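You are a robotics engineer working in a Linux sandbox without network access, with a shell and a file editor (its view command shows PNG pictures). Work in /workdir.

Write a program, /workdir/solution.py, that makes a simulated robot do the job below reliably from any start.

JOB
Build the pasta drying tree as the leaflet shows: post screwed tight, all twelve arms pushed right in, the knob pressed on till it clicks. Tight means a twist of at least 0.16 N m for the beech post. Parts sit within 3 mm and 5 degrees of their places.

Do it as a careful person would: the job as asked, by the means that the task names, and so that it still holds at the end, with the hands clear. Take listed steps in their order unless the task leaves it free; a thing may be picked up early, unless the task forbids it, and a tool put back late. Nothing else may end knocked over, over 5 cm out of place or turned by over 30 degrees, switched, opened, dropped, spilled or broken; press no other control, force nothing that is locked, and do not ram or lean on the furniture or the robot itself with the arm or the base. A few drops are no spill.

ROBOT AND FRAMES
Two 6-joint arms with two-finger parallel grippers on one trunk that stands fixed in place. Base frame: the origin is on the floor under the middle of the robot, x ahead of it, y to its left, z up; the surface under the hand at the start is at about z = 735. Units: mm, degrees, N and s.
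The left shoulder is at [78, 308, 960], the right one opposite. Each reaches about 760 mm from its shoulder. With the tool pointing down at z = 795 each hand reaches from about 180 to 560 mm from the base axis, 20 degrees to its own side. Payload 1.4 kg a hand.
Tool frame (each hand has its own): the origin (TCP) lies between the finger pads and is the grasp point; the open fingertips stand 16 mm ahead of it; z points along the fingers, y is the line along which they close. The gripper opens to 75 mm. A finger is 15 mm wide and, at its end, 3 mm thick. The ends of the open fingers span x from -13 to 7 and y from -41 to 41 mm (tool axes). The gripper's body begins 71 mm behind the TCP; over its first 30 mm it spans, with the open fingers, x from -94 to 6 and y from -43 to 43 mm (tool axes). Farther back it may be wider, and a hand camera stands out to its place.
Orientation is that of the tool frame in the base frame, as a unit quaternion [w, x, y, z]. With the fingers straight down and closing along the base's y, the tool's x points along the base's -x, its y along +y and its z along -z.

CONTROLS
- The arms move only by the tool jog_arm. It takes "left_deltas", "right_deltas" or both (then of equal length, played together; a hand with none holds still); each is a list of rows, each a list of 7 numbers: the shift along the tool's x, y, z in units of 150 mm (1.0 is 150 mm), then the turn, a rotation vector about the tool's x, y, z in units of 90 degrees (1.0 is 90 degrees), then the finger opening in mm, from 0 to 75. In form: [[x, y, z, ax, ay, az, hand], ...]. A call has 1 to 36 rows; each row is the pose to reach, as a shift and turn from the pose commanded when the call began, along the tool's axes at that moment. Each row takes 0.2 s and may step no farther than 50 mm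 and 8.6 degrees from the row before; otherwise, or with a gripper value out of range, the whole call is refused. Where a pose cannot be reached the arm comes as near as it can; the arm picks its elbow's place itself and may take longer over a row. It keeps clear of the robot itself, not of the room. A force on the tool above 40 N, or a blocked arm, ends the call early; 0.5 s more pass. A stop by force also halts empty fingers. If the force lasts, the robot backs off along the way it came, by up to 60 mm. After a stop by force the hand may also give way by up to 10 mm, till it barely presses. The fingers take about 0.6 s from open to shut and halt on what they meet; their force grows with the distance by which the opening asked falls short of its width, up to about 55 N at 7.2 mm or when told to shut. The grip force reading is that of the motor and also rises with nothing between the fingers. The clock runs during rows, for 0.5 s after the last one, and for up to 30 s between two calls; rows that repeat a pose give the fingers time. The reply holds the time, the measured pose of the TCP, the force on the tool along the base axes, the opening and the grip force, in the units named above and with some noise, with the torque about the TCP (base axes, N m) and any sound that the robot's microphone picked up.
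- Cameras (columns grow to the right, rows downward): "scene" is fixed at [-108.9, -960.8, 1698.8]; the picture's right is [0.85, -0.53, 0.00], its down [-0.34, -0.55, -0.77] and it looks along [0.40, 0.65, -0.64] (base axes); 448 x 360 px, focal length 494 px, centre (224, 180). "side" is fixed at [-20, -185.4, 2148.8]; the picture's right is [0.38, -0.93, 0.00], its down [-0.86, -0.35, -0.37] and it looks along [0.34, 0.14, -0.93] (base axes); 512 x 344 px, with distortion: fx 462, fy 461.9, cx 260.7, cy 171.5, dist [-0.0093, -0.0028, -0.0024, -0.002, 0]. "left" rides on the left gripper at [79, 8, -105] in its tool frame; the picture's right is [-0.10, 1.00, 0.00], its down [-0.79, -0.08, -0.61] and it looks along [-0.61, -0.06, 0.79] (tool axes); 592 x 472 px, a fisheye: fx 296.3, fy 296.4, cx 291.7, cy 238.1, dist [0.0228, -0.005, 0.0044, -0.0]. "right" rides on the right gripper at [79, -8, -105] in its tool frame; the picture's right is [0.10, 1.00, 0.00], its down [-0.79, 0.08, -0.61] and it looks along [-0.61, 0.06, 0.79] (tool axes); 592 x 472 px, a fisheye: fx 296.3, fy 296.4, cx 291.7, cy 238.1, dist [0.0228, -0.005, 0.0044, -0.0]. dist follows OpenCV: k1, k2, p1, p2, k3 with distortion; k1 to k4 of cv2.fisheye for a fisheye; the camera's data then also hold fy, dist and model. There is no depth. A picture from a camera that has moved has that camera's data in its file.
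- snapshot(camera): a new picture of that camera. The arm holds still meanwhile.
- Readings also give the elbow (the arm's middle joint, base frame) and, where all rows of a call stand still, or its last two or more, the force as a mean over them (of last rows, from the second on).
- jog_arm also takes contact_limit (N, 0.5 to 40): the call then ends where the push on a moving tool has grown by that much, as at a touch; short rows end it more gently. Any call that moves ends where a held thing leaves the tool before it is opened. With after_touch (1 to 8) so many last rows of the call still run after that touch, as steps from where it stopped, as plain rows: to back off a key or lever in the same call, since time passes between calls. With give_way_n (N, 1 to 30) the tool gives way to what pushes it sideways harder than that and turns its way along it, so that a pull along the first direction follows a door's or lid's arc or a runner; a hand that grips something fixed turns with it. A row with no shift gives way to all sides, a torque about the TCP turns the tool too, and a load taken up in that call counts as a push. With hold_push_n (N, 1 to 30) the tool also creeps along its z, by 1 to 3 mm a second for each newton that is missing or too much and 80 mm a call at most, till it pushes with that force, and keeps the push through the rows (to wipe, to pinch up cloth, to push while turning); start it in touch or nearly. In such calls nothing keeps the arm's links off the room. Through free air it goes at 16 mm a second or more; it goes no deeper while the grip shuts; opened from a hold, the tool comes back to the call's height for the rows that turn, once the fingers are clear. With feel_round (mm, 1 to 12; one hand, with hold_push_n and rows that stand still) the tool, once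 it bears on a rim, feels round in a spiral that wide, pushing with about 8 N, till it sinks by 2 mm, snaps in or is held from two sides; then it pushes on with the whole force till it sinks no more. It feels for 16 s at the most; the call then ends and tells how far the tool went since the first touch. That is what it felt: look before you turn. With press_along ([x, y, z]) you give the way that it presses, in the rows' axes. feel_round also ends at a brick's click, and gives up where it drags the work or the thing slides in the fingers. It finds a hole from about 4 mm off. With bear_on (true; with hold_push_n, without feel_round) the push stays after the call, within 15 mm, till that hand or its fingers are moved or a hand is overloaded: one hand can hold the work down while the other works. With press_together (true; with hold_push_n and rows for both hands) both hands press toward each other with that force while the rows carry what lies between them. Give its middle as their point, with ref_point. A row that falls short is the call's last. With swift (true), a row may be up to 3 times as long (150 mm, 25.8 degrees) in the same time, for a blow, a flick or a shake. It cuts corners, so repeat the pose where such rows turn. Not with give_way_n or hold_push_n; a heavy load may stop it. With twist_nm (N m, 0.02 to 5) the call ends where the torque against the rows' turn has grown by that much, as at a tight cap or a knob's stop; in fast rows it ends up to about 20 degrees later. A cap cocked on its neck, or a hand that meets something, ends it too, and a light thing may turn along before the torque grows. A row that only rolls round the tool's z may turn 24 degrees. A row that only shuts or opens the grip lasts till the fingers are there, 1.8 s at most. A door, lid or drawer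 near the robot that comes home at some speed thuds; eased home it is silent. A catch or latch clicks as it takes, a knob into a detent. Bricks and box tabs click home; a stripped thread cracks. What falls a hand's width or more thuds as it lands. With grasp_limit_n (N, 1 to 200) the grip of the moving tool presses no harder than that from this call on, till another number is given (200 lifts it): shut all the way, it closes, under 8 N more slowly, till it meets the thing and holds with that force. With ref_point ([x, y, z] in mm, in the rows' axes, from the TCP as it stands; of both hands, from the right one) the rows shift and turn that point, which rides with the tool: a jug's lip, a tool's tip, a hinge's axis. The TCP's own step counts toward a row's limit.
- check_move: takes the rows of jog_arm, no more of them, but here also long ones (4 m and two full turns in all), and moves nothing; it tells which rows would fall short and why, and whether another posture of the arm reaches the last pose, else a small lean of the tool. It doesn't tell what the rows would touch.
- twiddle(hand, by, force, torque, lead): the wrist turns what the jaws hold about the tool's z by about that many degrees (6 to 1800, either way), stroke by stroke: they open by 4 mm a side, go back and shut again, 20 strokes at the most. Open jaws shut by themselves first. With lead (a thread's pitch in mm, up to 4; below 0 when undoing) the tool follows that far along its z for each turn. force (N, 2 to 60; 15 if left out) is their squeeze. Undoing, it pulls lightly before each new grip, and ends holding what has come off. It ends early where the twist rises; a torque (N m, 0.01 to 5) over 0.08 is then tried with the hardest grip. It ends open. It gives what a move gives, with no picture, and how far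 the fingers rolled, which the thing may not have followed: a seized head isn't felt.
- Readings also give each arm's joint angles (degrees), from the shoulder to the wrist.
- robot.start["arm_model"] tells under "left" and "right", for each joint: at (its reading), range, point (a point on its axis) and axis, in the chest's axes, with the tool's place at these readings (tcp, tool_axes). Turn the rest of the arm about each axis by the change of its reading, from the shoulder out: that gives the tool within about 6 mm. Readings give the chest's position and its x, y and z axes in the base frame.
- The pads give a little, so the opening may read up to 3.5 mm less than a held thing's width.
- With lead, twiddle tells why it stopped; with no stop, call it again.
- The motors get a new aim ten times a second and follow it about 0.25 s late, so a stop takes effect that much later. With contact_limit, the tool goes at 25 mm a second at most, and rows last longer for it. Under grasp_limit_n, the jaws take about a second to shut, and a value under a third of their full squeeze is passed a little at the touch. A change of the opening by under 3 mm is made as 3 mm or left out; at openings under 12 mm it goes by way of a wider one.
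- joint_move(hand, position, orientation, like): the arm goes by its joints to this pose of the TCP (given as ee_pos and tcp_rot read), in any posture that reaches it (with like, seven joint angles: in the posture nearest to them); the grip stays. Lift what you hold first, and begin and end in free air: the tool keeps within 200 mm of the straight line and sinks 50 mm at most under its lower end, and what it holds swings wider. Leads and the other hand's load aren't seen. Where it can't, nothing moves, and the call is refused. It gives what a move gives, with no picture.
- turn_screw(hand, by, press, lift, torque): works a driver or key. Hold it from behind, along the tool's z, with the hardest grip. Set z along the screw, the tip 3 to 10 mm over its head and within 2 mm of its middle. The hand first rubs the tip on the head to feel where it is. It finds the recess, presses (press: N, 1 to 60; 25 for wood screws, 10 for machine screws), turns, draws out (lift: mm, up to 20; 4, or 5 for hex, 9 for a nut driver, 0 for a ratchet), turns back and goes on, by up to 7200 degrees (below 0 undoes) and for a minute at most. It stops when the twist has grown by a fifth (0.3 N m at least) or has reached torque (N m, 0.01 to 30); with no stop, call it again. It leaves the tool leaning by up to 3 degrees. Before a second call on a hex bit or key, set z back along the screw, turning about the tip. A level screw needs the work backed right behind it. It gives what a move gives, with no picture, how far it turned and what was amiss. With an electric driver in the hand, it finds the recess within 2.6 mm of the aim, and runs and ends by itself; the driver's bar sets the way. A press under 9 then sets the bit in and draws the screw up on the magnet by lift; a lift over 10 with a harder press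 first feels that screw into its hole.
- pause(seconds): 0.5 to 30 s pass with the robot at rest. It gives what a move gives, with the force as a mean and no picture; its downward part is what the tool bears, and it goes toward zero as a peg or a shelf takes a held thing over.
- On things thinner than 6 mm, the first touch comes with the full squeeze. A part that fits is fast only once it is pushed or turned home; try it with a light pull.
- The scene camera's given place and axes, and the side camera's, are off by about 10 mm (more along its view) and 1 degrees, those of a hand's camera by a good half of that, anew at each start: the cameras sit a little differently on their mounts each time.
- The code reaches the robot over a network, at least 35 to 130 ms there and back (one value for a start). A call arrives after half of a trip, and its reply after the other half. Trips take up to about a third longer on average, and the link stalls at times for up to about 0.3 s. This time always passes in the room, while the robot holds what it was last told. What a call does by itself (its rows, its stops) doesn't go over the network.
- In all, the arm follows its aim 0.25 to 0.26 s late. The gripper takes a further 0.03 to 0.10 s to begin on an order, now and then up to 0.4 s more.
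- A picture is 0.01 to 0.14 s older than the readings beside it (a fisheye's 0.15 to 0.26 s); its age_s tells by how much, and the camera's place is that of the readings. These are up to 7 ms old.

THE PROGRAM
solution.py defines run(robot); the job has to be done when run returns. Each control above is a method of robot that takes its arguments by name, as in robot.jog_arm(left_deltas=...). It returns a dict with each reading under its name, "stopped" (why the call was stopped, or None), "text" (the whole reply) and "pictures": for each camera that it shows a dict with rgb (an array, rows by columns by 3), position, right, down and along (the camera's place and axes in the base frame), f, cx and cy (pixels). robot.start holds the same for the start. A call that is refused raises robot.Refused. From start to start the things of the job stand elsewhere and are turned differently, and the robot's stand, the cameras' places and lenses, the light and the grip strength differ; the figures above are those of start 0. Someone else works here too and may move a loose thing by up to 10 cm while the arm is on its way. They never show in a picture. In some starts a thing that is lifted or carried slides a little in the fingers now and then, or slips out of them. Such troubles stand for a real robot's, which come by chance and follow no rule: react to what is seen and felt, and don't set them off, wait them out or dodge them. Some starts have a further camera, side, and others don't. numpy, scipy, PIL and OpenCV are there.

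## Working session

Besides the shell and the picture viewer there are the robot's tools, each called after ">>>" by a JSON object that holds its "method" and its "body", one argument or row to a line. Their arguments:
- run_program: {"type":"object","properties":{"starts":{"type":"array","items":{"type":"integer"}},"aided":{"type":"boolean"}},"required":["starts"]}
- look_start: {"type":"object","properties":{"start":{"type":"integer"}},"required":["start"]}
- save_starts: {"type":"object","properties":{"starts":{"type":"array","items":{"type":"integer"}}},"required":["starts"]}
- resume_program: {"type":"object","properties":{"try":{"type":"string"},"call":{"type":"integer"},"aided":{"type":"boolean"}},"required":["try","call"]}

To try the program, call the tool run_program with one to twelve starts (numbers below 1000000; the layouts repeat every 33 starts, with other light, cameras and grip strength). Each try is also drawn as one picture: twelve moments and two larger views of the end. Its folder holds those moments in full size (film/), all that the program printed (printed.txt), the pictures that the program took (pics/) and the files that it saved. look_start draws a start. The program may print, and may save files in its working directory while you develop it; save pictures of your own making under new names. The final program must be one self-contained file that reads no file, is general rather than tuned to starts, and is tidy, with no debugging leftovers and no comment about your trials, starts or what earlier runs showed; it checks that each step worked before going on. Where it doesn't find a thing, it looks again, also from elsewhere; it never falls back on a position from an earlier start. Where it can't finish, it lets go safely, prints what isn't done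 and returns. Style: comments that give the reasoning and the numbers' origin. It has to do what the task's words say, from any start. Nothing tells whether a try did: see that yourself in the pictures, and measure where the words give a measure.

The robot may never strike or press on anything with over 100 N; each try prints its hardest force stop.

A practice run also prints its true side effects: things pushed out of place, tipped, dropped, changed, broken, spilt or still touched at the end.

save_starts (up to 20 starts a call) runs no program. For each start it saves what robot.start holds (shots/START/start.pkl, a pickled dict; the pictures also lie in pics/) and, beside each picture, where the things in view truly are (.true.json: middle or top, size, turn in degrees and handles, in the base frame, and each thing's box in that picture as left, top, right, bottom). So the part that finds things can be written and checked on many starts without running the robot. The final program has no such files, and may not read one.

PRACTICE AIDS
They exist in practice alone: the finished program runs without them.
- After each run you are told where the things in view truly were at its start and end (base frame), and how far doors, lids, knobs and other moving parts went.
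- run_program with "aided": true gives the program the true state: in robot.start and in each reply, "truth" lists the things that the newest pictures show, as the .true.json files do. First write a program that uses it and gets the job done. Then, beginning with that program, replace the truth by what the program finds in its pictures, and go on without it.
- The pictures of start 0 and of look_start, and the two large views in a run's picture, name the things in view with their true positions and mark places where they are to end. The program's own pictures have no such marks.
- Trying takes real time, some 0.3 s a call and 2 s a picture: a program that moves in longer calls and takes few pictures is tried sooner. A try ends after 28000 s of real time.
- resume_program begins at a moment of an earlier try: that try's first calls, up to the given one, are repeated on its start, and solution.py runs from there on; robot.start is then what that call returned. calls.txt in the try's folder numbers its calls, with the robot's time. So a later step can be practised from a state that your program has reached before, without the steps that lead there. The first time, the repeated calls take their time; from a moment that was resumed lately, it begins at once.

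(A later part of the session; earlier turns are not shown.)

View /workdir/v/m.png

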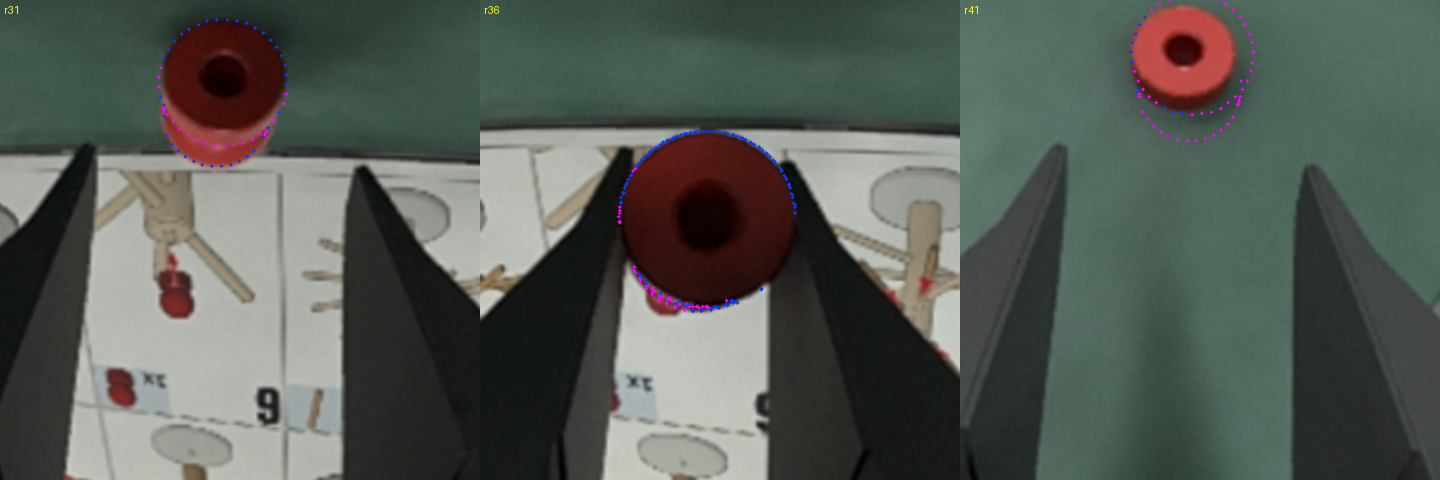

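```bash
cd /workdir && wc -l src/*.py && cat src/p1_base.py
```

```text
    29 src/dev_head.py
    37 src/dev_tail.py
   205 src/p1_base.py
   688 src/p2_vision.py
   327 src/p3_motion.py
   215 src/p4_job.py
   504 src/p5_post.py
   372 src/p6_arms.py
  2377 total
"""Builds the pasta drying tree: post onto the foot, twelve arms level by level, then the knob.

The arms' readings are off by several degrees, so everything is measured with the hand cameras.
One Kalman filter holds the errors of both arms and the poses of the parts; each picture updates
it through the outlines of the parts' known shapes. Moves are planned in true space and turned
into the readings that get there. Units: mm, degrees, N.
"""
from collections import namedtuple

import cv2
import numpy as np
from scipy.spatial.distance import cdist
from scipy.spatial.transform import Rotation

# Sizes of the kit, as the hand cameras measure them.
TABLE = 735.0                                   # height of the table top (task text)
FOOT_R, FOOT_RIM, FOOT_H = 75.0, 20.0, 24.0     # its top rises a little from the rim inwards
STUD_R, STUD_H = 4.0, 11.0
POST_R, POST_H, SPIGOT_R, SPIGOT_H = 22.0, 240.0, 5.0, 10.0
HOLE_Z = 100.0 + 24.0 * np.arange(6)            # six levels of two opposite holes ...
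HOLE_TURN = 30.0                                # ... each turned this much from the one below
HOLE_DEPTH = 18.0
THREAD_PITCH = 3.0
DOWEL_R, DOWEL_L = 6.0, 150.0
RACK_PITCH, RACK_H = 38.0, 22.0                 # the arms lie half sunk in their racks
BALL_R, BALL_Z, COLLAR_R, COLLAR_H = 16.0, 29.0, 15.0, 12.0
BEVEL = 1.5                                     # all rims are chamfered

X, Y, Z = np.eye(3)
RAD = np.pi / 180


class Mishap(Exception):
    """A step did not work; the message says how."""


# ---------------------------------------------------------------- geometry

def norm(v):
    return np.linalg.norm(v, axis=-1)


def unit(v):
    v = np.asarray(v, float)
    return v / (norm(v)[..., None] + 1e-12)


def dot(a, b):
    return (a * b).sum(-1)


def wrap(angle, period=360.0):
    return (angle + period / 2) % period - period / 2


def ramp(value, zero, one):
    return np.clip((value - zero) / (one - zero), 0, 1)


def heading(angle):
    """Level unit vector(s) at this azimuth."""
    a = np.asarray(angle) * RAD
    return np.stack([np.cos(a), np.sin(a), 0 * a], -1)


def azimuth(v):
    return np.arctan2(v[..., 1], v[..., 0]) / RAD


def between(a, b):
    return np.arccos(np.clip(dot(unit(a), unit(b)), -1, 1)) / RAD


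def spin(axis, angle):
    """Rotation matrices about coordinate axis 0, 1 or 2."""
    a = np.asarray(angle, float) * RAD
    i, j = (axis + 1) % 3, (axis + 2) % 3
    R = np.zeros(a.shape + (3, 3))
    R[..., axis, axis] = 1
    R[..., i, i] = R[..., j, j] = np.cos(a)
    R[..., j, i], R[..., i, j] = np.sin(a), -np.sin(a)
    return R


def rot(vector):
    return cv2.Rodrigues(np.asarray(vector, float) * RAD)[0]


def rotvec(R):
    return Rotation.from_matrix(R).as_rotvec() / RAD


def frame(R=np.eye(3), p=(0, 0, 0)):
    R, p = np.asarray(R, float), np.asarray(p, float)
    T = np.zeros(np.broadcast_shapes(R.shape[:-2], p.shape[:-1]) + (4, 4))
    T[..., :3, :3], T[..., :3, 3], T[..., 3, 3] = R, p, 1
    return T


def along(z, p=(0, 0, 0), x=Z):
    """Frame at p with this z axis, its x axis as near to x as can be."""
    z = unit(z)
    y = np.cross(z, x)
    y = unit(y if norm(y) > 1e-3 else np.cross(z, np.roll(x, 1)))
    return frame(np.column_stack([np.cross(y, z), y, z]), p)


def place(T):
    return T[..., :3, 3]


def inv(T):
    return np.linalg.inv(T)


def carry(T, points):
    return np.asarray(points) @ np.swapaxes(T[..., :3, :3], -1, -2) + (
        place(T) if T.ndim == 2 else place(T)[..., None, :])


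def shifted(T, by):
    return frame(T[..., :3, :3], place(T) + by)


def nudged(T, twist):
    """T shifted by twist[:3] and turned about its own origin by twist[3:]."""
    return frame(rot(twist[3:6]) @ T[:3, :3], place(T) + twist[:3])


def swung(T, centre, vector):
    """T turned about a point."""
    return frame(rot(vector), centre) @ shifted(T, -np.asarray(centre))


def gap(A, B):
    """The twist that nudges A to B."""
    return np.r_[place(B) - place(A), rotvec(B[:3, :3] @ A[:3, :3].T)]


def to_segment(points, a, b):
    t = np.clip((points - a) @ (b - a) / (dot(b - a, b - a) + 1e-9), 0, 1)
    return norm(points - a - t[..., None] * (b - a))


# ---------------------------------------------------------------- arm model

# Link sizes and joint ranges from robot.start["arm_model"]; the two arms are mirror images.
SHOULDER = np.array([60.0, 300.0, 960.0])       # on the first (upright) axis, level with the second
SHOULDER_OUT, UPPER_ARM, WRIST_LINK = 20.0, 264.0, 74.0
FOREARM = np.array([245.0, 0.0, 60.0])
WRIST = np.array([-44.0, 0.0, -166.3])          # where the last two axes cross, in the tool frame
LOWEST = np.array([-148.0, -88, 2, -88, 2, -118])
HIGHEST = np.array([173.0, 118, 175, 88, 178, 118])
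TOOL_DOWN = np.diag([-1.0, 1, -1])


def chain(side, q):
    """Tool pose, a point on each joint axis and the axes; side is +1 (left) or -1 (right)."""
    q = np.asarray(q, float)
    yaw = spin(2, -side * q[..., 0])
    upper, fore, link = (yaw @ spin(1, a) for a in
                         (q[..., 1], q[..., 1] + q[..., 2] - 90, q[..., 1:4].sum(-1) - 180))
    hand = link @ spin(0, side * (q[..., 4] - 90))
    R = hand @ spin(2, side * q[..., 5]) @ TOOL_DOWN
    base = SHOULDER * [1, side, 1] + 0 * yaw[..., 0]
    shoulder = base + SHOULDER_OUT * yaw[..., 0]
    elbow = shoulder + UPPER_ARM * upper[..., 2]
    knuckle = elbow + fore @ FOREARM
    wrist = knuckle - WRIST_LINK * link[..., 2]
    points = np.stack([base, shoulder, elbow, knuckle, wrist, wrist], -2)
    axes = np.stack([-side * yaw[..., 2]] + 3 * [yaw[..., 1]]
                    + [side * link[..., 0], side * hand[..., 2]], -2)
    return frame(R, wrist - R @ WRIST), points, axes


def joints_for(side, T):
    """Inverse of chain. Out of reach, the elbow angle comes out far beyond its range."""
    wrist = place(T) + T[..., :3, :3] @ WRIST - SHOULDER * [1, side, 1]
    yaw = azimuth(wrist)
    M = spin(2, -yaw) @ T[..., :3, :3] @ TOOL_DOWN
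    pitch = np.arctan2(M[..., 0, 2], M[..., 2, 2])
    out = norm(wrist[..., :2]) - SHOULDER_OUT + WRIST_LINK * np.sin(pitch)
    up = wrist[..., 2] + WRIST_LINK * np.cos(pitch)
    fore = norm(FOREARM)
    cosine = (out ** 2 + up ** 2 - UPPER_ARM ** 2 - fore ** 2) / (2 * UPPER_ARM * fore)
    bend = np.arccos(np.clip(cosine, -1, 1))
    lean = np.arctan2(out, up) - np.arctan2(fore * np.sin(bend), UPPER_ARM + fore * np.cos(bend))
    j2, j3 = lean / RAD, (bend + np.arctan2(FOREARM[2], FOREARM[0])) / RAD
    return np.stack([-side * yaw, j2, np.where(cosine > 1, -90, j3), wrap(pitch / RAD + 180 - j2 - j3),
                     90 - side * np.arcsin(np.clip(M[..., 1, 2], -1, 1)) / RAD,
                     side * np.arctan2(M[..., 1, 0], M[..., 1, 1]) / RAD], -1)


def leeway(q):
    """Degrees left to the nearest joint stop. The elbow is straight at 14, so it counts from 20."""
    return np.minimum(np.minimum(q - LOWEST, HIGHEST - q).min(-1), q[..., 2] - 20)


def weight_torques(tool, points, axes, load=0.0):
    """Gravity's torque (N m) at the joints, from rough link masses and a load in kg."""
    masses = [(1.3, points[1:3].mean(0), 2), (1.0, points[2:4].mean(0), 3),
              (0.45, 0.3 * points[3] + 0.7 * points[4], 4), (0.4, points[5], 5),
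              (0.7, carry(tool, [-35, 0, -85]), 6), (load, place(tool), 5)]
    return sum(dot(axes, np.cross(at - points, -9.81e-3 * kg * Z)) * (np.arange(6) < carried_by)
               for kg, at, carried_by in masses)
```

```bash
cd /workdir && sed -n 1,420p src/p2_vision.py
```

```text
# ---------------------------------------------------------------- shapes

Solid = namedtuple("Solid", "colour a b r")     # a cylinder from a to b, or a ball where a == b


def upright(colour, low, high, r):
    return Solid(colour, low * Z, high * Z, r)


def hole_frame(level, half):
    """In the post's frame: origin on the post's axis, z out of the hole, x down the post."""
    return along(heading(HOLE_TURN * level + 180 * half), HOLE_Z[level] * Z, -Z)


def in_hole(level, half, depth=HOLE_DEPTH):
    """In the post's frame: an arm so deep in its hole, where it droops by its play."""
    return hole_frame(level, half) @ frame(spin(1, 2), (POST_R - depth) * Z)


FOOT = [upright("marble", 0, FOOT_RIM, FOOT_R)]
POST = [upright("wood", 0, POST_H, POST_R), upright("wood", POST_H, POST_H + SPIGOT_H, SPIGOT_R)]
DOWEL = [upright("wood", 0, DOWEL_L, DOWEL_R)]
KNOB = [upright("red", 0, COLLAR_H, COLLAR_R), upright("red", BALL_Z, BALL_Z, BALL_R)]
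RACK = [Solid("wood", np.array([-DOWEL_L / 2, y, 0]), np.array([DOWEL_L / 2, y, 0]), DOWEL_R)
        for y in RACK_PITCH * (np.arange(6) - 2.5)]
RACK_RAILS = ([Solid(None, np.array([x, -112, -7]), np.array([x, 112, -7]), 7) for x in (-50, 50)]
              + [Solid(None, np.array([-50, y, -20]), np.array([50, y, -20]), 6) for y in (-105, 105)])
STUD = [upright(None, FOOT_H, FOOT_H + STUD_H, STUD_R)]
TREE = POST + [upright("marble", -FOOT_H, FOOT_RIM - FOOT_H, FOOT_R)]   # in the post's frame
HOLES = [(level, half) for level in range(6) for half in (0, 1)]

# Outline of the open +y finger in the tool frame, as the hand camera sees it: inner edge, outer edge.
FINGER_EDGES = (
    np.array([[4.0, 37.4, 16.2], [-5.3, 37.5, 16.4], [-10.6, 37.6, 10.8], [-18.5, 37.6, 1.7],
              [-36.5, 38.8, -18.6], [-55.3, 40.1, -39.4]]),
    np.array([[6.0, 40.6, 13.7], [6.0, 41.8, 6.6], [6.0, 43.2, -1.6], [6.3, 44.8, -11.1],
              [6.5, 47.2, -17.6], [6.8, 52.9, -32.0], [7.0, 58.0, -44.9]]))
FINGER_TIP = np.array([6.1, 38.8, 15.9])
# The same finger as balls (x, y, z, radius), with y from its inner face.
FINGER_BALLS = np.array([[3, 1.5, 13, 3], [-4, 1.5, 13, 3], [0, 3, 1, 5], [-15, 3, 0, 5], [0, 5, -15, 6],
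                         [-15, 5, -15, 6], [-30, 5, -17, 6], [-4, 9, -35, 10], [-25, 9, -35, 10],
                         [-46, 8, -36, 9], [-8, 13, -56, 14], [-37, 13, -56, 14], [-64, 11, -58, 12]])

# Points of an outline: where they are, the way the outline runs, the way off the thing, its colour.
Outline = namedtuple("Outline", "points tangents normals colours")
COLOURS = ("wood", "marble", "red", "dark")


def stretch(colour, points, tangents, normals, keep=slice(None)):
    full = [np.broadcast_to(v, points.shape)[keep] for v in (points, tangents, normals)]
    return Outline(*full, np.full(len(full[0]), COLOURS.index(colour)))


def solid_outline(solid, eye):
    """The outline of a solid seen from eye, with a point about every 4 pixels."""
    colour, a, b, r = solid
    step = to_segment(eye, a, b) / 75
    turn = np.linspace(0, 360, int(np.clip(2 * np.pi * r / step, 14, 90)), endpoint=False)
    length, sight = norm(b - a), eye - a
    if length == 0:
        ring = heading(turn) @ along(sight)[:3, :3].T
        k = r / norm(sight)
        normals = k * unit(sight) + np.sqrt(1 - k * k) * ring
        return [stretch(colour, a + r * normals, np.cross(ring, sight), normals)]
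    axis, found = (b - a) / length, []
    ring = heading(turn) @ along(axis)[:3, :3].T
    for end, outward in ((a, -axis), (b, axis)):
        sight = unit(eye - end - r * ring)
        face, side = sight @ outward, dot(sight, ring)
        on_outline = (face * side < 0) & (abs(side) > 0.25 * np.sqrt(1 - face ** 2))
        rim = end + r * ring - BEVEL * np.where((abs(side) > abs(face))[:, None], ring, outward)
        found.append(stretch(colour, rim, np.cross(axis, ring), ring + outward, on_outline))
    across = eye - a - axis * dot(eye - a, axis)
    k = r / norm(across)
    if k < 0.9:
        run = np.linspace(3, length - 3, int(np.clip(length / step, 2, 30)))[:, None] * axis
        for side in (1, -1):
            normal = k * unit(across) + side * np.sqrt(1 - k * k) * np.cross(axis, unit(across))
            found.append(stretch(colour, a + run + r * normal, axis, normal))
    return found


def hole_outline(hole, eye):
    """The mouth of a hole in the post's round side, where it faces the eye."""
    down, side, out = hole_frame(*hole)[:3, :3].T
    c, s = heading(np.arange(0, 360, 22.5))[:, :2].T[..., None]
    facing = DOWEL_R * s * side + np.sqrt(POST_R ** 2 - (DOWEL_R * s) ** 2) * out
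    points = HOLE_Z[hole[0]] * Z + DOWEL_R * c * down + facing
    return stretch("wood", points, c * side - s * down, -c * down - s * side,
                   dot(unit(facing), unit(eye - points)) > 0.4)


def finger_outline():
    found = []
    for mirror in ([1, 1, 1], [1, -1, 1]):
        for edge, way in zip(FINGER_EDGES, (-Y, Y)):
            run = np.diff(edge * mirror, axis=0)
            found += [stretch("dark", edge[:-1] * mirror + t * run, run, way * mirror)
                      for t in (0.17, 0.5, 0.83)]
        found.append(stretch("dark", np.tile(FINGER_TIP * mirror, (3, 1)), Y, X + Z))
    return found


def finger_balls(opening):
    finger = FINGER_BALLS + [0, opening / 2, 0, 0]
    return np.vstack([finger, finger * [1, -1, 1, 1]])


def hidden(eye, points, solids, grow):
    """Which points lie behind or inside one of the solids, grown by so many mm."""
    if not solids:
        return np.zeros(len(points), bool)
    a, b, r = (np.array([s[i] for s in solids]) for i in (1, 2, 3))
    axis, length, start, ray = unit(b - a), norm(b - a), eye - a, points - eye
    start_along, ray_along = dot(start, axis), ray @ axis.T + 1e-9
    A = dot(ray, ray)[:, None] - ray_along ** 2 + 1e-9
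    B = ray @ start.T - ray_along * start_along
    root = B * B - A * (dot(start, start) - start_along ** 2 - (r + grow) ** 2)
    half = np.sqrt(np.maximum(root, 0))
    ends = np.where(length > 0, grow, 1.0)
    t0, t1 = (-ends - start_along) / ray_along, (length + ends - start_along) / ray_along
    enter = np.maximum(np.maximum((-B - half) / A, np.minimum(t0, t1)), 0)
    leave = np.minimum(np.minimum((-B + half) / A, np.maximum(t0, t1)), 1)
    return (leave > enter).any(1)


class Thing:
    """A rigid part. Its pose is in the base frame, or in the tool frame of the arm that holds it."""

    def __init__(self, name, solids, slot=None, frame_=(), width=0.0, weight=0.0):
        self.name, self.solids, self.slot = name, list(solids), slot
        self.width, self.weight = width, weight     # mm where it is gripped, and kg
        self.frame = list(frame_)               # solids that are in the way, but not fitted to pictures
        self.pose, self.holder, self.holes = None, None, []
        self.fast = False                       # whether it stays where it is when it is let go
        self.freedom = np.ones(6)               # how it moves when it is disturbed

    def world(self):
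        return self.holder.tool() @ self.pose if self.holder else self.pose

    def solids_at(self, pose, frames=False):
        return [Solid(s.colour, carry(pose, s.a), carry(pose, s.b), s.r)
                for s in self.solids + self.frame * frames]

    def outline(self, pose, eye, others=()):
        """The visible outline in the base frame; without solids the thing is the open fingers."""
        local = carry(inv(pose), eye)
        found = [part for s in self.solids for part in solid_outline(s, local)]
        found += [hole_outline(hole, local) for hole in self.holes]
        points, tangents, normals, colours = map(np.concatenate, zip(*(found or finger_outline())))
        keep = ~hidden(local, points, self.solids, -BEVEL) & ~hidden(local, points, self.frame, 2)
        points = carry(pose, points)
        keep &= ~hidden(eye, points, others, 0.5)
        R = pose[:3, :3].T
        return Outline(points[keep], unit(tangents[keep]) @ R, unit(normals[keep]) @ R, colours[keep])


# ---------------------------------------------------------------- pictures

def sample(image, uv):
    uv = np.asarray(uv, np.float32)
    if uv.size == 0:
        return np.zeros(uv.shape[:-1] + image.shape[2:], np.float32)
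    values = cv2.remap(image, uv.reshape(len(uv), -1, 2), None, cv2.INTER_LINEAR)
    return values.reshape(uv.shape[:-1] + image.shape[2:])


class View:
    """One picture of a hand camera, with maps of how much each pixel looks like each material."""

    def __init__(self, arm, picture):
        self.arm, self.rgb = arm, np.asarray(picture["rgb"], np.float32)
        self.focal = np.array([picture["f"], picture["fy"]])
        self.centre, self.dist = np.array([picture["cx"], picture["cy"]]), picture["dist"]
        axes = np.column_stack([picture[k] for k in ("right", "down", "along")])
        self.q = arm.heed(frame(axes, picture["position"]) @ inv(arm.mount))
        self.classify()

    def classify(self):
        """Colours are taken relative to the table's green, which cancels cast and exposure."""
        r, g, b = cv2.split(np.log(cv2.GaussianBlur(self.rgb, (0, 0), 0.6) + 4))
        red, blue = r - g, b - g
        if self.arm.green is None:
            table = ((red + blue < -0.28) & (red < -0.04) & (blue < 0)) & (g > 3.5)
            self.arm.green = np.median([red[table], blue[table], g[table]], axis=1)
        red, blue = red - self.arm.green[0], blue - self.arm.green[1]
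        # In a highlight red is the first to clip; there it is told from blue, between grey and beech.
        red = np.where(self.rgb[..., 0] > 245, np.maximum(red, np.minimum(0.52 - 2 * blue, 0.45)), red)
        self.table = (ramp(abs(red + 0.02), 0.15, 0.11) * ramp(abs(blue), 0.13, 0.09)).astype(np.float32)
        sure = (abs(red) < 0.05) & (abs(blue) < 0.04)
        light = g - (np.median(g[sure]) if sure.mean() > 0.03 else self.arm.green[2])
        # Against the green, (red, blue) is (0.23, 0.13) for anything grey, (0.45, -0.15) for beech,
        # beyond (0.55, -0.2) and darker for the racks, and (1.3, 0) for the knob.
        grey = ramp(red - blue, 0.36, 0.26) * ramp(red + blue, 0.14, 0.24)
        wood = (ramp(red - blue, 0.3, 0.42) * ramp(red, 0.16, 0.26) * ramp(red, 0.85, 0.72)
                * ramp(light - 2.5 * (red - 0.5), -0.35, -0.1))
        self.maps = np.dstack([wood, grey * ramp(light, -0.7, -0.4), ramp(red + 0.5 * blue, 0.62, 0.8),
                               ramp(light, -0.1, -0.5)]).astype(np.float32)
        self.soft = cv2.GaussianBlur(self.maps, (0, 0), 2)
        self.light = light.astype(np.float32)
        # Left out: the black grippers, and the picture's border and dark corners.
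        rows, columns = np.indices(g.shape)
        blind = (grey > 0.3) & (light < -0.3) | (light < -1.6)
        blind = cv2.morphologyEx(blind.astype(np.uint8), cv2.MORPH_OPEN, np.ones((5, 5)))
        blind |= np.hypot(columns - self.centre[0], rows - self.centre[1]) > 1.08 * self.focal[0]
        self.clear = 1 - cv2.dilate(blind, np.ones((5, 5)), borderValue=1).astype(np.float32)

    def camera(self):
        return self.arm.camera(self.q)

    def project(self, camera, points):
        """Pixels of points in the base frame, by OpenCV's fisheye model."""
        local = (points - place(camera)) @ camera[:3, :3]
        off = norm(local[..., :2]) + 1e-9
        t = np.minimum(np.arctan2(off, local[..., 2]), 1.5)
        bent = t * np.polyval(list(self.dist[::-1]) + [1], t * t)
        return self.centre + self.focal * local[..., :2] * (bent / off)[..., None]

    def trace(self, camera, outline):
        """An outline's pixels, and its normals in the picture."""
        uv = self.project(camera, outline.points)
        run = unit(self.project(camera, outline.points + 0.1 * outline.tangents) - uv)
        normals = run[:, ::-1] * [1, -1]
        off = self.project(camera, outline.points + 0.1 * outline.normals) - uv
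        return uv, normals * np.sign(dot(off, normals))[:, None]

    def share(self, maps, uv, colours):
        """How much each pixel is of its point's colour; uv has one row for each point."""
        return sample(maps, uv)[np.arange(len(uv)), ..., colours]

    def edges(self, uv, normals, colours, reach):
        """How far along each normal the colour ends, to a fraction of a pixel, and whether it does."""
        steps = np.arange(-reach - 3, reach + 3.1, 0.5)
        line = uv[:, None] + steps[:, None] * normals[:, None]
        profile = cv2.GaussianBlur(sample(self.rgb, line), (7, 1), 1.2)
        slope = norm(profile[:, 2:] - profile[:, :-2])
        inside, light = self.share(self.maps, line, colours), sample(self.light, line)
        before, peak, after = slope[:, 3:-5], slope[:, 4:-4], slope[:, 5:-3]
        # Beech also ends at a step to something darker, the fingers at one to something lighter.
        drop = (light[:, :-10] - light[:, 10:]) * np.array([1, 0, 0, -1])[colours][:, None]
        ends = (inside[:, :-10] > 0.4) & ((inside[:, 10:] < 0.4) | (drop > 0.35))
        score = peak * (ends & (peak >= before) & (peak >= after) & (peak > 5))
        best = (score * np.exp(-0.5 * (steps[5:-5] / reach) ** 2)).argmax(1)
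        a, b, c, found = (v[np.arange(len(uv)), best] for v in (before, peak, after, score))
        return steps[5:-5][best] + 0.25 * (a - c) / np.minimum(a - 2 * b + c, -1e-6), found > 0

    def likeness(self, thing, pose):
        """Summed over the outline: the thing's colour just inside, less that just outside."""
        camera = self.camera()
        outline = thing.outline(pose, place(camera))
        uv, normals = self.trace(camera, outline)
        inner, outer = (self.share(self.soft, uv + k * normals, outline.colours) for k in (-2.5, 2.5))
        return (sample(self.clear, uv) * (inner - outer - 0.2)).sum()


# ---------------------------------------------------------------- estimation

# An arm's errors. Means and spreads are those found by fitting this model to pictures of the racks.
OFFSET, WANDER, SAG, BASE, MOUNT, BIAS = (slice(a, b) for a, b in
                                          ((0, 6), (6, 12), (12, 17), (17, 23), (23, 29), (29, 30)))
ERRORS = 30
WANDER_SPREAD = np.array([0.1, 0.08, 0.1, 0.15, 0.2, 0.2])
WANDER_RANGE = 40.0                             # joint travel over which the wander is forgotten
ERROR_MEAN = np.r_[0, 0.3, 0.1, np.zeros(9), 0.03, 0.03, 0.5, 0.9, -0.6, 0, 0, 0, 0, -1, np.zeros(8)]
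ERROR_SPREAD = np.r_[0.7, 0.7, 0.6, 2.6, 1.8, 3.0,          # joint offsets
                     WANDER_SPREAD,                         # what changes from posture to posture
                     0.03, 0.04, 0.2, 0.3, 0.5,             # sag of joints 2 to 6 per N m
                     20, 20, 20, 0.15, 0.3, 0.1,            # the shoulder's shift and tilt
                     3.5, 3.5, 7.0, 0.35, 0.35, 0.35,       # the camera's on its mount
                     0.3]                                   # pixels by which blur moves an edge
TRUE_AT = np.array([430.0, 300, 820])           # pointing down here, a hand's place reads true to 1 mm
GEAR_PLAY = np.array([0.09, 0.02, 0.0, 0.01, 0.03, 0.04])
PICTURE_SPREAD = np.array([0.15, 0.15, 0.15, 0.05, 0.05, 0.05, 0.12])   # anew with each picture
SURPRISE = 30.0                                 # squared deviations beyond which a fit is doubted
EDGE_SPREAD, EDGE_COUNT = 0.35, 40              # pixels; neighbours err alike, so few count in full
# How much of an outline fits a picture, how far off it was, and the filter's step and covariance by it.
Fit = namedtuple("Fit", "share surprising twist correction P")


def lever(axes, points, centre):
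    """Twists at centre (one a column) for a degree about each axis through its point."""
    return np.vstack([np.cross(axes, centre - points).T * RAD, axes.T])


def mover(pose, centre):
    """Twists at centre for shifts along, and turns about, the axes of a pose."""
    axes = pose[:3, :3]
    return np.hstack([np.vstack([axes, np.zeros((3, 3))]), lever(axes.T, place(pose), centre)])


class Arm:
    """One arm: what it reads, what it was told, and where it truly is."""

    def __init__(self, name, slot):
        self.name, self.slot, self.side = name, slot, 1 if name == "left" else -1
        # The camera's nominal place on the tool, from the task text.
        mirror = np.array([1, self.side, 1])
        self.mount = along([-0.609, -0.0596, 0.791] * mirror, [79.1, 7.8, -104.5] * mirror,
                           [-0.0973, 0.9953, 0] * mirror * self.side)
        self.error, self.green, self.seen_at = ERROR_MEAN.copy(), None, np.zeros(6)
        self.read = self.q = self.told = self.force = self.torque = None
        self.width = self.grip = 75.0
        self.load = 0.0
        self.trust = 30                         # how many readings in free air the told pose is worth

    def heed(self, pose):
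        """Takes a reading of the tool's pose. The links trail the motors by the gears' play."""
        self.read = joints_for(self.side, pose)
        self.q = np.clip(self.read if self.q is None else self.q, self.read - GEAR_PLAY, self.read + GEAR_PLAY)
        return self.q

    def memory(self, q):
        return np.exp(-norm(q - self.seen_at) / WANDER_RANGE)

    def bend(self, q):
        """True joint angles less the read ones."""
        sag = np.r_[0, self.error[SAG]] * weight_torques(*chain(self.side, q), self.load)
        return self.error[OFFSET] + self.memory(q) * self.error[WANDER] + sag

    def base(self):
        shift, tilt = self.error[BASE].reshape(2, 3)
        return shifted(swung(frame(), SHOULDER * [1, self.side, 1], tilt), shift)

    def tool(self, q=None):
        q = self.q if q is None else q
        return self.base() @ chain(self.side, q + self.bend(q))[0]

    def camera(self, q=None):
        return self.tool(q) @ self.mount @ nudged(frame(), self.error[MOUNT])

    def reading_for(self, T):
        """The joint readings at which the tool truly is at T."""
        q = joints_for(self.side, inv(self.base()) @ T)
        return q - self.bend(q - self.bend(q))

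    def rough_reading_for(self, T):
        """The same for many poses at once, without the sag."""
        return joints_for(self.side, inv(self.base()) @ T) - self.error[OFFSET]

    def influence(self, q, centre):
        """The tool's twist at centre for a unit of each error."""
        tool, points, axes = chain(self.side, q + self.bend(q))
        joints = lever(axes @ self.base()[:3, :3].T, carry(self.base(), points), centre)
        S = np.zeros((6, ERRORS))
        S[:, OFFSET] = S[:, WANDER] = joints
        S[:, SAG] = (joints * weight_torques(tool, points, axes, self.load))[:, 1:]
        S[:, BASE] = mover(frame(p=SHOULDER * [1, self.side, 1]), centre)
        return S


class Tracker:
    """The Kalman filter over the arms' errors and the things' poses."""

    def __init__(self):
        self.arms = [Arm("left", 0), Arm("right", ERRORS)]
        self.things = []
        self.P = np.diag(np.tile(ERROR_SPREAD, 2) ** 2)
        self.random = np.random.default_rng(0)
        for arm in self.arms:
            at = TRUE_AT * [1, arm.side, 1]
            q, S = joints_for(arm.side, frame(TOOL_DOWN, at)), np.zeros((3, 2 * ERRORS))
            S[:, arm.slot:arm.slot + ERRORS] = arm.influence(q, at)[:3]
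            S[:, arm.slot:arm.slot + ERRORS][:, WANDER] = 0
            gain = self.P @ S.T @ np.linalg.inv(S @ self.P @ S.T + np.eye(3))
            self.P -= gain @ S @ self.P
            self.correct(gain @ (at - place(arm.tool(q))))

    def add(self, name, solids, frame_=(), **sizes):
        thing = Thing(name, solids, len(self.P), frame_, **sizes)
        self.things.append(thing)
        self.P = np.pad(self.P, (0, 6))
        return thing

    def put(self, thing, pose, spread, holder=None):
        """Gives a thing a new pose; spread is that of its shifts and turns in the base frame."""
        rows = slice(thing.slot, thing.slot + 6)
        self.P[rows] = self.P[:, rows] = 0
        thing.pose, thing.holder = (inv(holder.tool()) @ pose if holder else pose), holder
        thing.freedom = np.asarray(spread) / max(spread)
        self.loosen(thing, spread)

    def loosen(self, thing, spread, about=None):
        """Allows for the thing having moved by about so much, along and round the axes of a pose."""
        about = frame(p=place(thing.world())) if about is None else about
        M = mover(inv(thing.holder.tool()) @ about if thing.holder else about, place(thing.pose)) * spread
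        self.P[thing.slot:thing.slot + 6, thing.slot:thing.slot + 6] += M @ M.T

    def tie(self, thing, view):
        """A thing found in one picture shares that picture's errors in place and azimuth."""
        rows = slice(thing.slot, thing.slot + 6)
        S = self.influence(view, thing, place(thing.pose))[:6] * np.array([[1, 1, 0, 0, 0, 1]]).T
        S[:, rows] = 0
        F = np.eye(len(self.P))
        F[rows] -= S
        self.P = F @ self.P @ F.T

    def solids(self, without=(), frames=False):
        return [s for t in self.things if t.pose is not None and t not in without
                for s in t.solids_at(t.world(), frames)]

    def drift(self, arm, q):
        """What a picture told about the wander fades as the joints move on."""
        kept = 0.97 * arm.memory(q)
        rows = arm.slot + np.arange(ERRORS)[WANDER]
        arm.error[WANDER] *= kept
        self.P[rows] *= kept
        self.P[:, rows] *= kept
        self.P[rows, rows] += (1 - kept ** 2) * WANDER_SPREAD ** 2
        arm.seen_at = q

    def influence(self, view, thing, centre):
        """How the states move a thing against the camera (six rows) and its edges (the seventh)."""
        arm, S = view.arm, np.zeros((7, len(self.P)))
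        own = S[:, arm.slot:arm.slot + ERRORS]
        own[:6] -= arm.influence(view.q, centre)
        own[:6, MOUNT] -= mover(view.camera(), centre)
        own[6, BIAS] = thing.slot is not None
        axes = np.eye(3)
```

```bash
cd /workdir && sed -n 420,690p src/p2_vision.py
```

```text
        axes = np.eye(3)
        if thing.holder:
            q = view.q if thing.holder is arm else thing.holder.q
            S[:6, thing.holder.slot:thing.holder.slot + ERRORS] += thing.holder.influence(q, centre)
            axes = thing.holder.tool(q)[:3, :3]
        if thing.slot is not None:
            S[:6, thing.slot:thing.slot + 6] = np.kron(np.eye(2), axes)
        return S

    @staticmethod
    def pixel_moves(view, camera, points, centre):
        """How each point's pixel moves with a twist at centre: points x 2 x 6."""
        uv = view.project(camera, points)
        by_shift = np.stack([view.project(camera, points + 0.1 * e) - uv for e in (X, Y, Z)], -1) / 0.1
        return np.concatenate([by_shift, np.cross((points - centre)[:, None], by_shift) * RAD], -1)

    def search(self, view, camera, outline, centre, C):
        """Among twists drawn from the covariance C, the one that lays the outline best on its colour."""
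        uv, normals = view.trace(camera, outline)
        J = self.pixel_moves(view, camera, outline.points, centre)
        root, best = np.linalg.cholesky(C), np.zeros(6)
        pixels = np.sqrt(np.median(((J @ root) ** 2).sum((1, 2))))
        scale = 1.4
        while scale * pixels > 1.5:
            draws = best + scale * self.random.normal(size=(500, 6)) * (np.arange(500) > 0)[:, None]
            moved = uv[:, None] + np.swapaxes(J @ root @ draws.T, 1, 2)
            inner, outer = (view.share(view.soft, moved + k * normals[:, None], outline.colours)
                            for k in (-3, 3))
            best = draws[((inner - outer).mean(0) - 0.004 * dot(draws, draws)).argmax()]
            scale *= 0.45
        return root @ best

    def match(self, view, thing):
        """Fits a thing's outline to a picture; None where too little of the thing is in view."""
        arm, camera = view.arm, view.camera()
        pose = arm.tool(view.q) @ thing.pose if thing.holder is arm else thing.world()
        centre, eye = place(pose), place(camera)
        if thing.solids and max(s.r for s in thing.solids) * view.focal[0] < 3.3 * norm(centre - eye):
            return None
        others = self.solids([thing], frames=True) if thing.solids else []
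        if thing.holder is not arm:             # in a strong light the fingers do not look black
            balls = finger_balls(arm.width + 6)
            others += [Solid(None, at, at, r + 1) for at, r in zip(carry(arm.tool(view.q), balls[:, :3]), balls[:, 3])]
        S = self.influence(view, thing, centre)
        C = S @ self.P @ S.T + np.diag(PICTURE_SPREAD ** 2 + np.r_[[norm(centre - eye) / 1000] * 3, 0, 0, 0, 0] ** 2)
        bias = arm.error[BIAS][0] if thing.solids else 0
        change = np.zeros(7)
        for reach in (None, 4, 3, 2, 2):
            outline = thing.outline(nudged(pose, change), eye, others)
            uv, normals = view.trace(camera, outline)
            shown = sample(view.clear, uv - (2 if thing.solids else -5) * normals) > 0.9
            if thing.solids:
                shown &= sample(view.clear, uv + normals) > 0.9
            if shown.sum() < 14:
                return None
            outline, uv, normals = Outline(*(v[shown] for v in outline)), uv[shown], normals[shown]
            if reach is None:
                change[:6] = self.search(view, camera, outline, centre, C[:6, :6])
                continue
            offsets, found = view.edges(uv, normals, outline.colours, reach)
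            moves = self.pixel_moves(view, camera, outline.points, centre + change[:3])
            J = np.c_[np.einsum("ni,nij->nj", normals, moves), np.ones(len(uv))]
            wanted = offsets - bias + J[:, :6] @ change[:6]
            for tolerance in (reach / 2, reach / 4, reach / 4):
                weights = found / (1 + ((wanted - J @ change) / tolerance) ** 2)
                weights *= min(1, EDGE_COUNT / (found.sum() + 1)) / EDGE_SPREAD ** 2
                H = J.T @ (J * weights[:, None])
                damp = np.linalg.inv(np.eye(7) + H @ C)
                pull = damp @ J.T @ (weights * wanted)
                change = C @ pull
        fits = found & (abs(wanted - J @ change) < 1)
        blended = (view.share(view.maps, uv + 2.5 * normals, outline.colours) > 0.4) & ~found
        blended &= view.share(view.maps, uv - 2.5 * normals, outline.colours) > 0.4
        share = fits.sum() / max(14, len(uv) - 0.7 * blended.sum())
        dbg_see(view, thing, uv, fits, share, change, pull @ change, wanted - J @ change)  #D
        K = self.P @ S.T
        return Fit(share * (fits.sum() >= 10), pull @ change > SURPRISE, change, K @ pull, self.P - K @ damp @ H @ K.T)

    def learn(self, fit):
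        self.P = (fit.P + fit.P.T) / 2
        self.correct(fit.correction)

    def see(self, view, thing, doubt=True):
        """Learns from a thing's outline if half of it fits; returns the share that does, or None."""
        fit = self.match(view, thing)
        if fit and fit.surprising:
            # Rather than bend the arms' model to it, suppose that the thing has moved.
            if not (doubt and thing.solids and fit.share > 0.6):
                return 0.0
            self.loosen(thing, thing.freedom * (1 + norm(fit.twist[:3]) + norm(fit.twist[3:6])))
            return self.see(view, thing, doubt=False)
        if fit and fit.share >= 0.5:
            self.learn(fit)
        return fit and fit.share

    def correct(self, change):
        for arm in self.arms:
            arm.error += change[arm.slot:arm.slot + ERRORS]
        for thing in self.things:
            if thing.pose is not None:
                thing.pose = nudged(thing.pose, change[thing.slot:thing.slot + 6])

    def see_fingers(self, view):
        """The open fingers show how the camera sits on its mount."""
        fingers = Thing("fingers", [])
        fingers.pose, fingers.holder = frame(), view.arm
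        return self.see(view, fingers)


# ---------------------------------------------------------------- finding things

CELL = 3.0                                      # the maps from above cover what the arms can reach
GRID = np.stack(np.meshgrid(np.arange(120, 780, CELL), np.arange(-690, 690, CELL), [0.0],
                            indexing="ij"), -1)[:, :, 0]


def from_above(views, height, known=()):
    """Maps of the colours, and of bare table, on a level plane, as seen past the known solids."""
    total, weight = 0, 1e-3
    for view in views:
        camera = view.camera()
        uv = view.project(camera, GRID + height * Z)
        slant = unit(place(camera) - GRID - height * Z)[..., 2]
        w = sample(view.clear, uv) * np.maximum(slant, 0) ** 2
        w *= ~hidden(place(camera), (GRID + height * Z).reshape(-1, 3), known, 2.5).reshape(w.shape)
        total = total + w[..., None] * np.dstack([sample(view.maps, uv), sample(view.table, uv)])
        weight = weight + w
    return dict(zip(COLOURS + ("table",), np.moveaxis(np.float32(total / weight[..., None]), -1, 0)))


def patch(radius):
    """Offsets of the cells of a square patch."""
    steps = CELL * np.arange(-round(radius / CELL), round(radius / CELL) + 1)
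    return np.stack(np.meshgrid(steps, steps, [0.0], indexing="ij"), -1)[:, :, 0]


def mean_over(image, mask):
    return cv2.filter2D(np.float32(image), -1, np.float32(mask / mask.sum()),
                        borderType=cv2.BORDER_CONSTANT)


def ring(inner, outer):
    return (norm(patch(outer)) >= inner) & (norm(patch(outer)) <= outer)


def peak(score):
    at = np.unravel_index(score.argmax(), score.shape)
    return score[at], GRID[at]


def find_bars(image, length, radius, offsets=(0,)):
    """Best match of parallel bars with nothing beside them: its score, middle and azimuth."""
    cells, best = patch(np.hypot(length / 2, max(offsets)) + 2 * radius + 8), (-1,)
    for angle in np.arange(-90, 90, 4):
        lengthwise, across, _ = np.moveaxis(cells @ spin(2, angle), -1, 0)
        off = abs(across[..., None] - np.array(offsets)).min(-1)
        bars = (abs(lengthwise) < length / 2) & (off < radius)
        beside = (abs(lengthwise) < length / 2 + 14) & (off < radius + 14) & ~bars
        kernel = np.float32(bars / bars.sum() - beside / beside.sum())
        score, at = peak(cv2.filter2D(image, -1, kernel, borderType=cv2.BORDER_CONSTANT))
        best = max(best, (score, at, angle), key=lambda found: found[0])
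    return best


def covered(solids, margin):
    """The cells under these solids."""
    return np.any([np.zeros(GRID.shape[:2], bool)] + [
        to_segment(GRID, s.a * [1, 1, 0], s.b * [1, 1, 0]) < s.r + margin for s in solids], 0)


def guess_rack(views, side):
    """The rack on one side, from the single picture that shows it best; and that picture."""
    found = []
    for view in views:
        wood = from_above([view], TABLE + RACK_H)["wood"] * (side * GRID[..., 1] > -30)
        found.append(find_bars(wood, DOWEL_L, DOWEL_R, [s.a[1] for s in RACK]) + (view,))
    score, at, angle, view = max(found, key=lambda f: f[0])
    dbg("rack", side, [round(f[0], 2) for f in found], at, angle)  #D
    return (frame(spin(2, angle), at + (TABLE + RACK_H) * Z) if score > 0.3 else None), view


def guess_foot(views):
    """A white disc with little white round it, which tells it from the leaflet and the floor."""
    maps = from_above(views, TABLE + FOOT_RIM)
    around = ring(FOOT_R + 12, FOOT_R + 30)
    score, at = peak(mean_over(maps["marble"], ring(0, FOOT_R)) - mean_over(maps["marble"], around)
                     + 0.3 * mean_over(maps["table"], around))
    dbg("foot", score, at)  #D
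    return [frame(p=at + TABLE * Z)] if score > 0.55 else []


def guess_knob(views):
    """Red on bare table (the leaflet has red on white); it stands or lies any way round."""
    maps = from_above(views, TABLE + BALL_R)
    score, at = peak(mean_over(maps["red"], ring(0, BALL_R))
                     * ramp(mean_over(maps["table"], ring(28, 46)), 0.1, 0.4))
    dbg("knob", score, at)  #D
    if score < 0.3:
        return []
    cells = maps["red"] * (norm(GRID - at) < 35)
    at = (GRID * cells[..., None]).sum((0, 1)) / cells.sum() + TABLE * Z
    sink = (BALL_R - COLLAR_R) / BALL_Z
    ways = [unit(heading(a) + sink * Z) for a in range(0, 360, 20)]
    return ([frame(p=at + step) for step in 2 * patch(3).reshape(-1, 3)]
            + [along(way, at + COLLAR_R * Z - 22 * way * [1, 1, 0]) for way in ways])


def guess_post(views, known):
    """A thick bar of beech that lies (at times propped up at one end), or stands on its holder."""
    guesses, free = [], ~covered(known, 4)
    score, at, angle = find_bars(from_above(views, TABLE + POST_R + 4)["wood"] * free, POST_H, POST_R)
    dbg("post lying", score, at, angle)  #D
    if score > 0.3:
        for rise in (0, -0.045, 0.045, -0.09, 0.09):
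            way = unit(heading(angle) + rise * Z)
            guesses.append(along(way, at + (TABLE + POST_R + abs(rise) * POST_H / 2) * Z - way * POST_H / 2))
    slices = [from_above(views, TABLE + h) for h in (40, 100, 160, 220)]
    score, at = peak(np.mean([mean_over(s["wood"], ring(0, POST_R - 4)) for s in slices], 0) * free)
    dbg("post standing", score, at)  #D
    if score > 0.4:
        guesses.append(frame(p=at + (TABLE + 12) * Z))
    return guesses


def guess_dowel(views, known):
    """A thin bar of beech that no known thing explains: on the table, on a rack, or aslant."""
    score, at, angle, height = max((find_bars(from_above(views, TABLE + h, known)["wood"], DOWEL_L, DOWEL_R) + (h,)
                                    for h in (DOWEL_R, RACK_H + 4)), key=lambda found: found[0])
    dbg("stray", score, at, angle, height)  #D
    ways = [unit(heading(angle + turn) + rise * Z) for turn in (-3, 0, 3) for rise in np.linspace(-0.24, 0.24, 9)]
    return [along(way, at + (TABLE + h) * Z - way * DOWEL_L / 2 + aside * heading(angle + 90))
            for way in ways for h in (DOWEL_R, 14, RACK_H, 32) for aside in (-3, 0, 3)
            if h - abs(way[2]) * DOWEL_L / 2 > 2 and score > 0.2]


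def veins(view, centre):
    """The marble's fine pattern on rings round the post, a column for every 2 degrees; 0 where hidden."""
    points = centre + np.arange(30, 69, 2)[:, None, None] * heading(np.arange(0, 360, 2))
    uv = view.project(view.camera(), points)
    shown = cv2.erode(np.float32(sample(view.soft, uv)[..., 1] > 0.6), np.ones((3, 5)))
    light = sample(view.light, uv) * shown
    around = cv2.blur(light, (15, 5)) / (cv2.blur(shown, (15, 5)) + 1e-6)
    return np.clip(light - around, -0.12, 0.12) * shown


def has_turned(before, after):
    """Whether two patterns of veins differ by more than a turn of 12 degrees; alike, they match by 0.7 or more."""
    match = max((before * np.roll(after, step, 1)).sum() for step in range(-6, 7))
    dbg("veins", match / (norm(before.ravel()) * norm(after.ravel())))  #D
    return match < 0.6 * norm(before.ravel()) * norm(after.ravel())


def turned_to_holes(views, pose, holes, may_flip):
    """The post's pose turned about its axis, or end for end, to put the holes on the dark spots."""
    flip = frame(spin(0, 180), POST_H * Z)
    poses = np.array([pose @ end @ frame(spin(2, angle), slide * Z) for end in (frame(), flip)[:1 + may_flip]
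                      for slide in (0, -4, 4) for angle in range(0, 360, 4)])
    ways = np.array([hole_frame(*hole)[:3, 2] for hole in holes])
    mouths = POST_R * ways + HOLE_Z[[level for level, _ in holes]][:, None] * Z
    score = 0
    for view in views:
        camera = view.camera()
        below, middle, above = (view.project(camera, carry(poses, mouths + dz * Z)) for dz in (-11, 0, 11))
        facing = dot(ways @ np.swapaxes(poses[:, :3, :3], 1, 2), unit(place(camera) - carry(poses, mouths)))
        darker = np.minimum(sample(view.light, below), sample(view.light, above)) - sample(view.light, middle)
        wood = np.minimum(sample(view.maps, below), sample(view.maps, above))[..., 0]
        score = score + (ramp(facing, 0.3, 0.6) * wood * (np.clip(darker, 0, 0.6) - 0.1)).sum(1)
    dbg("holes", score.max(), score.reshape(-1, 270).max(1))  #D
    return poses[score.argmax()], score.max()
```

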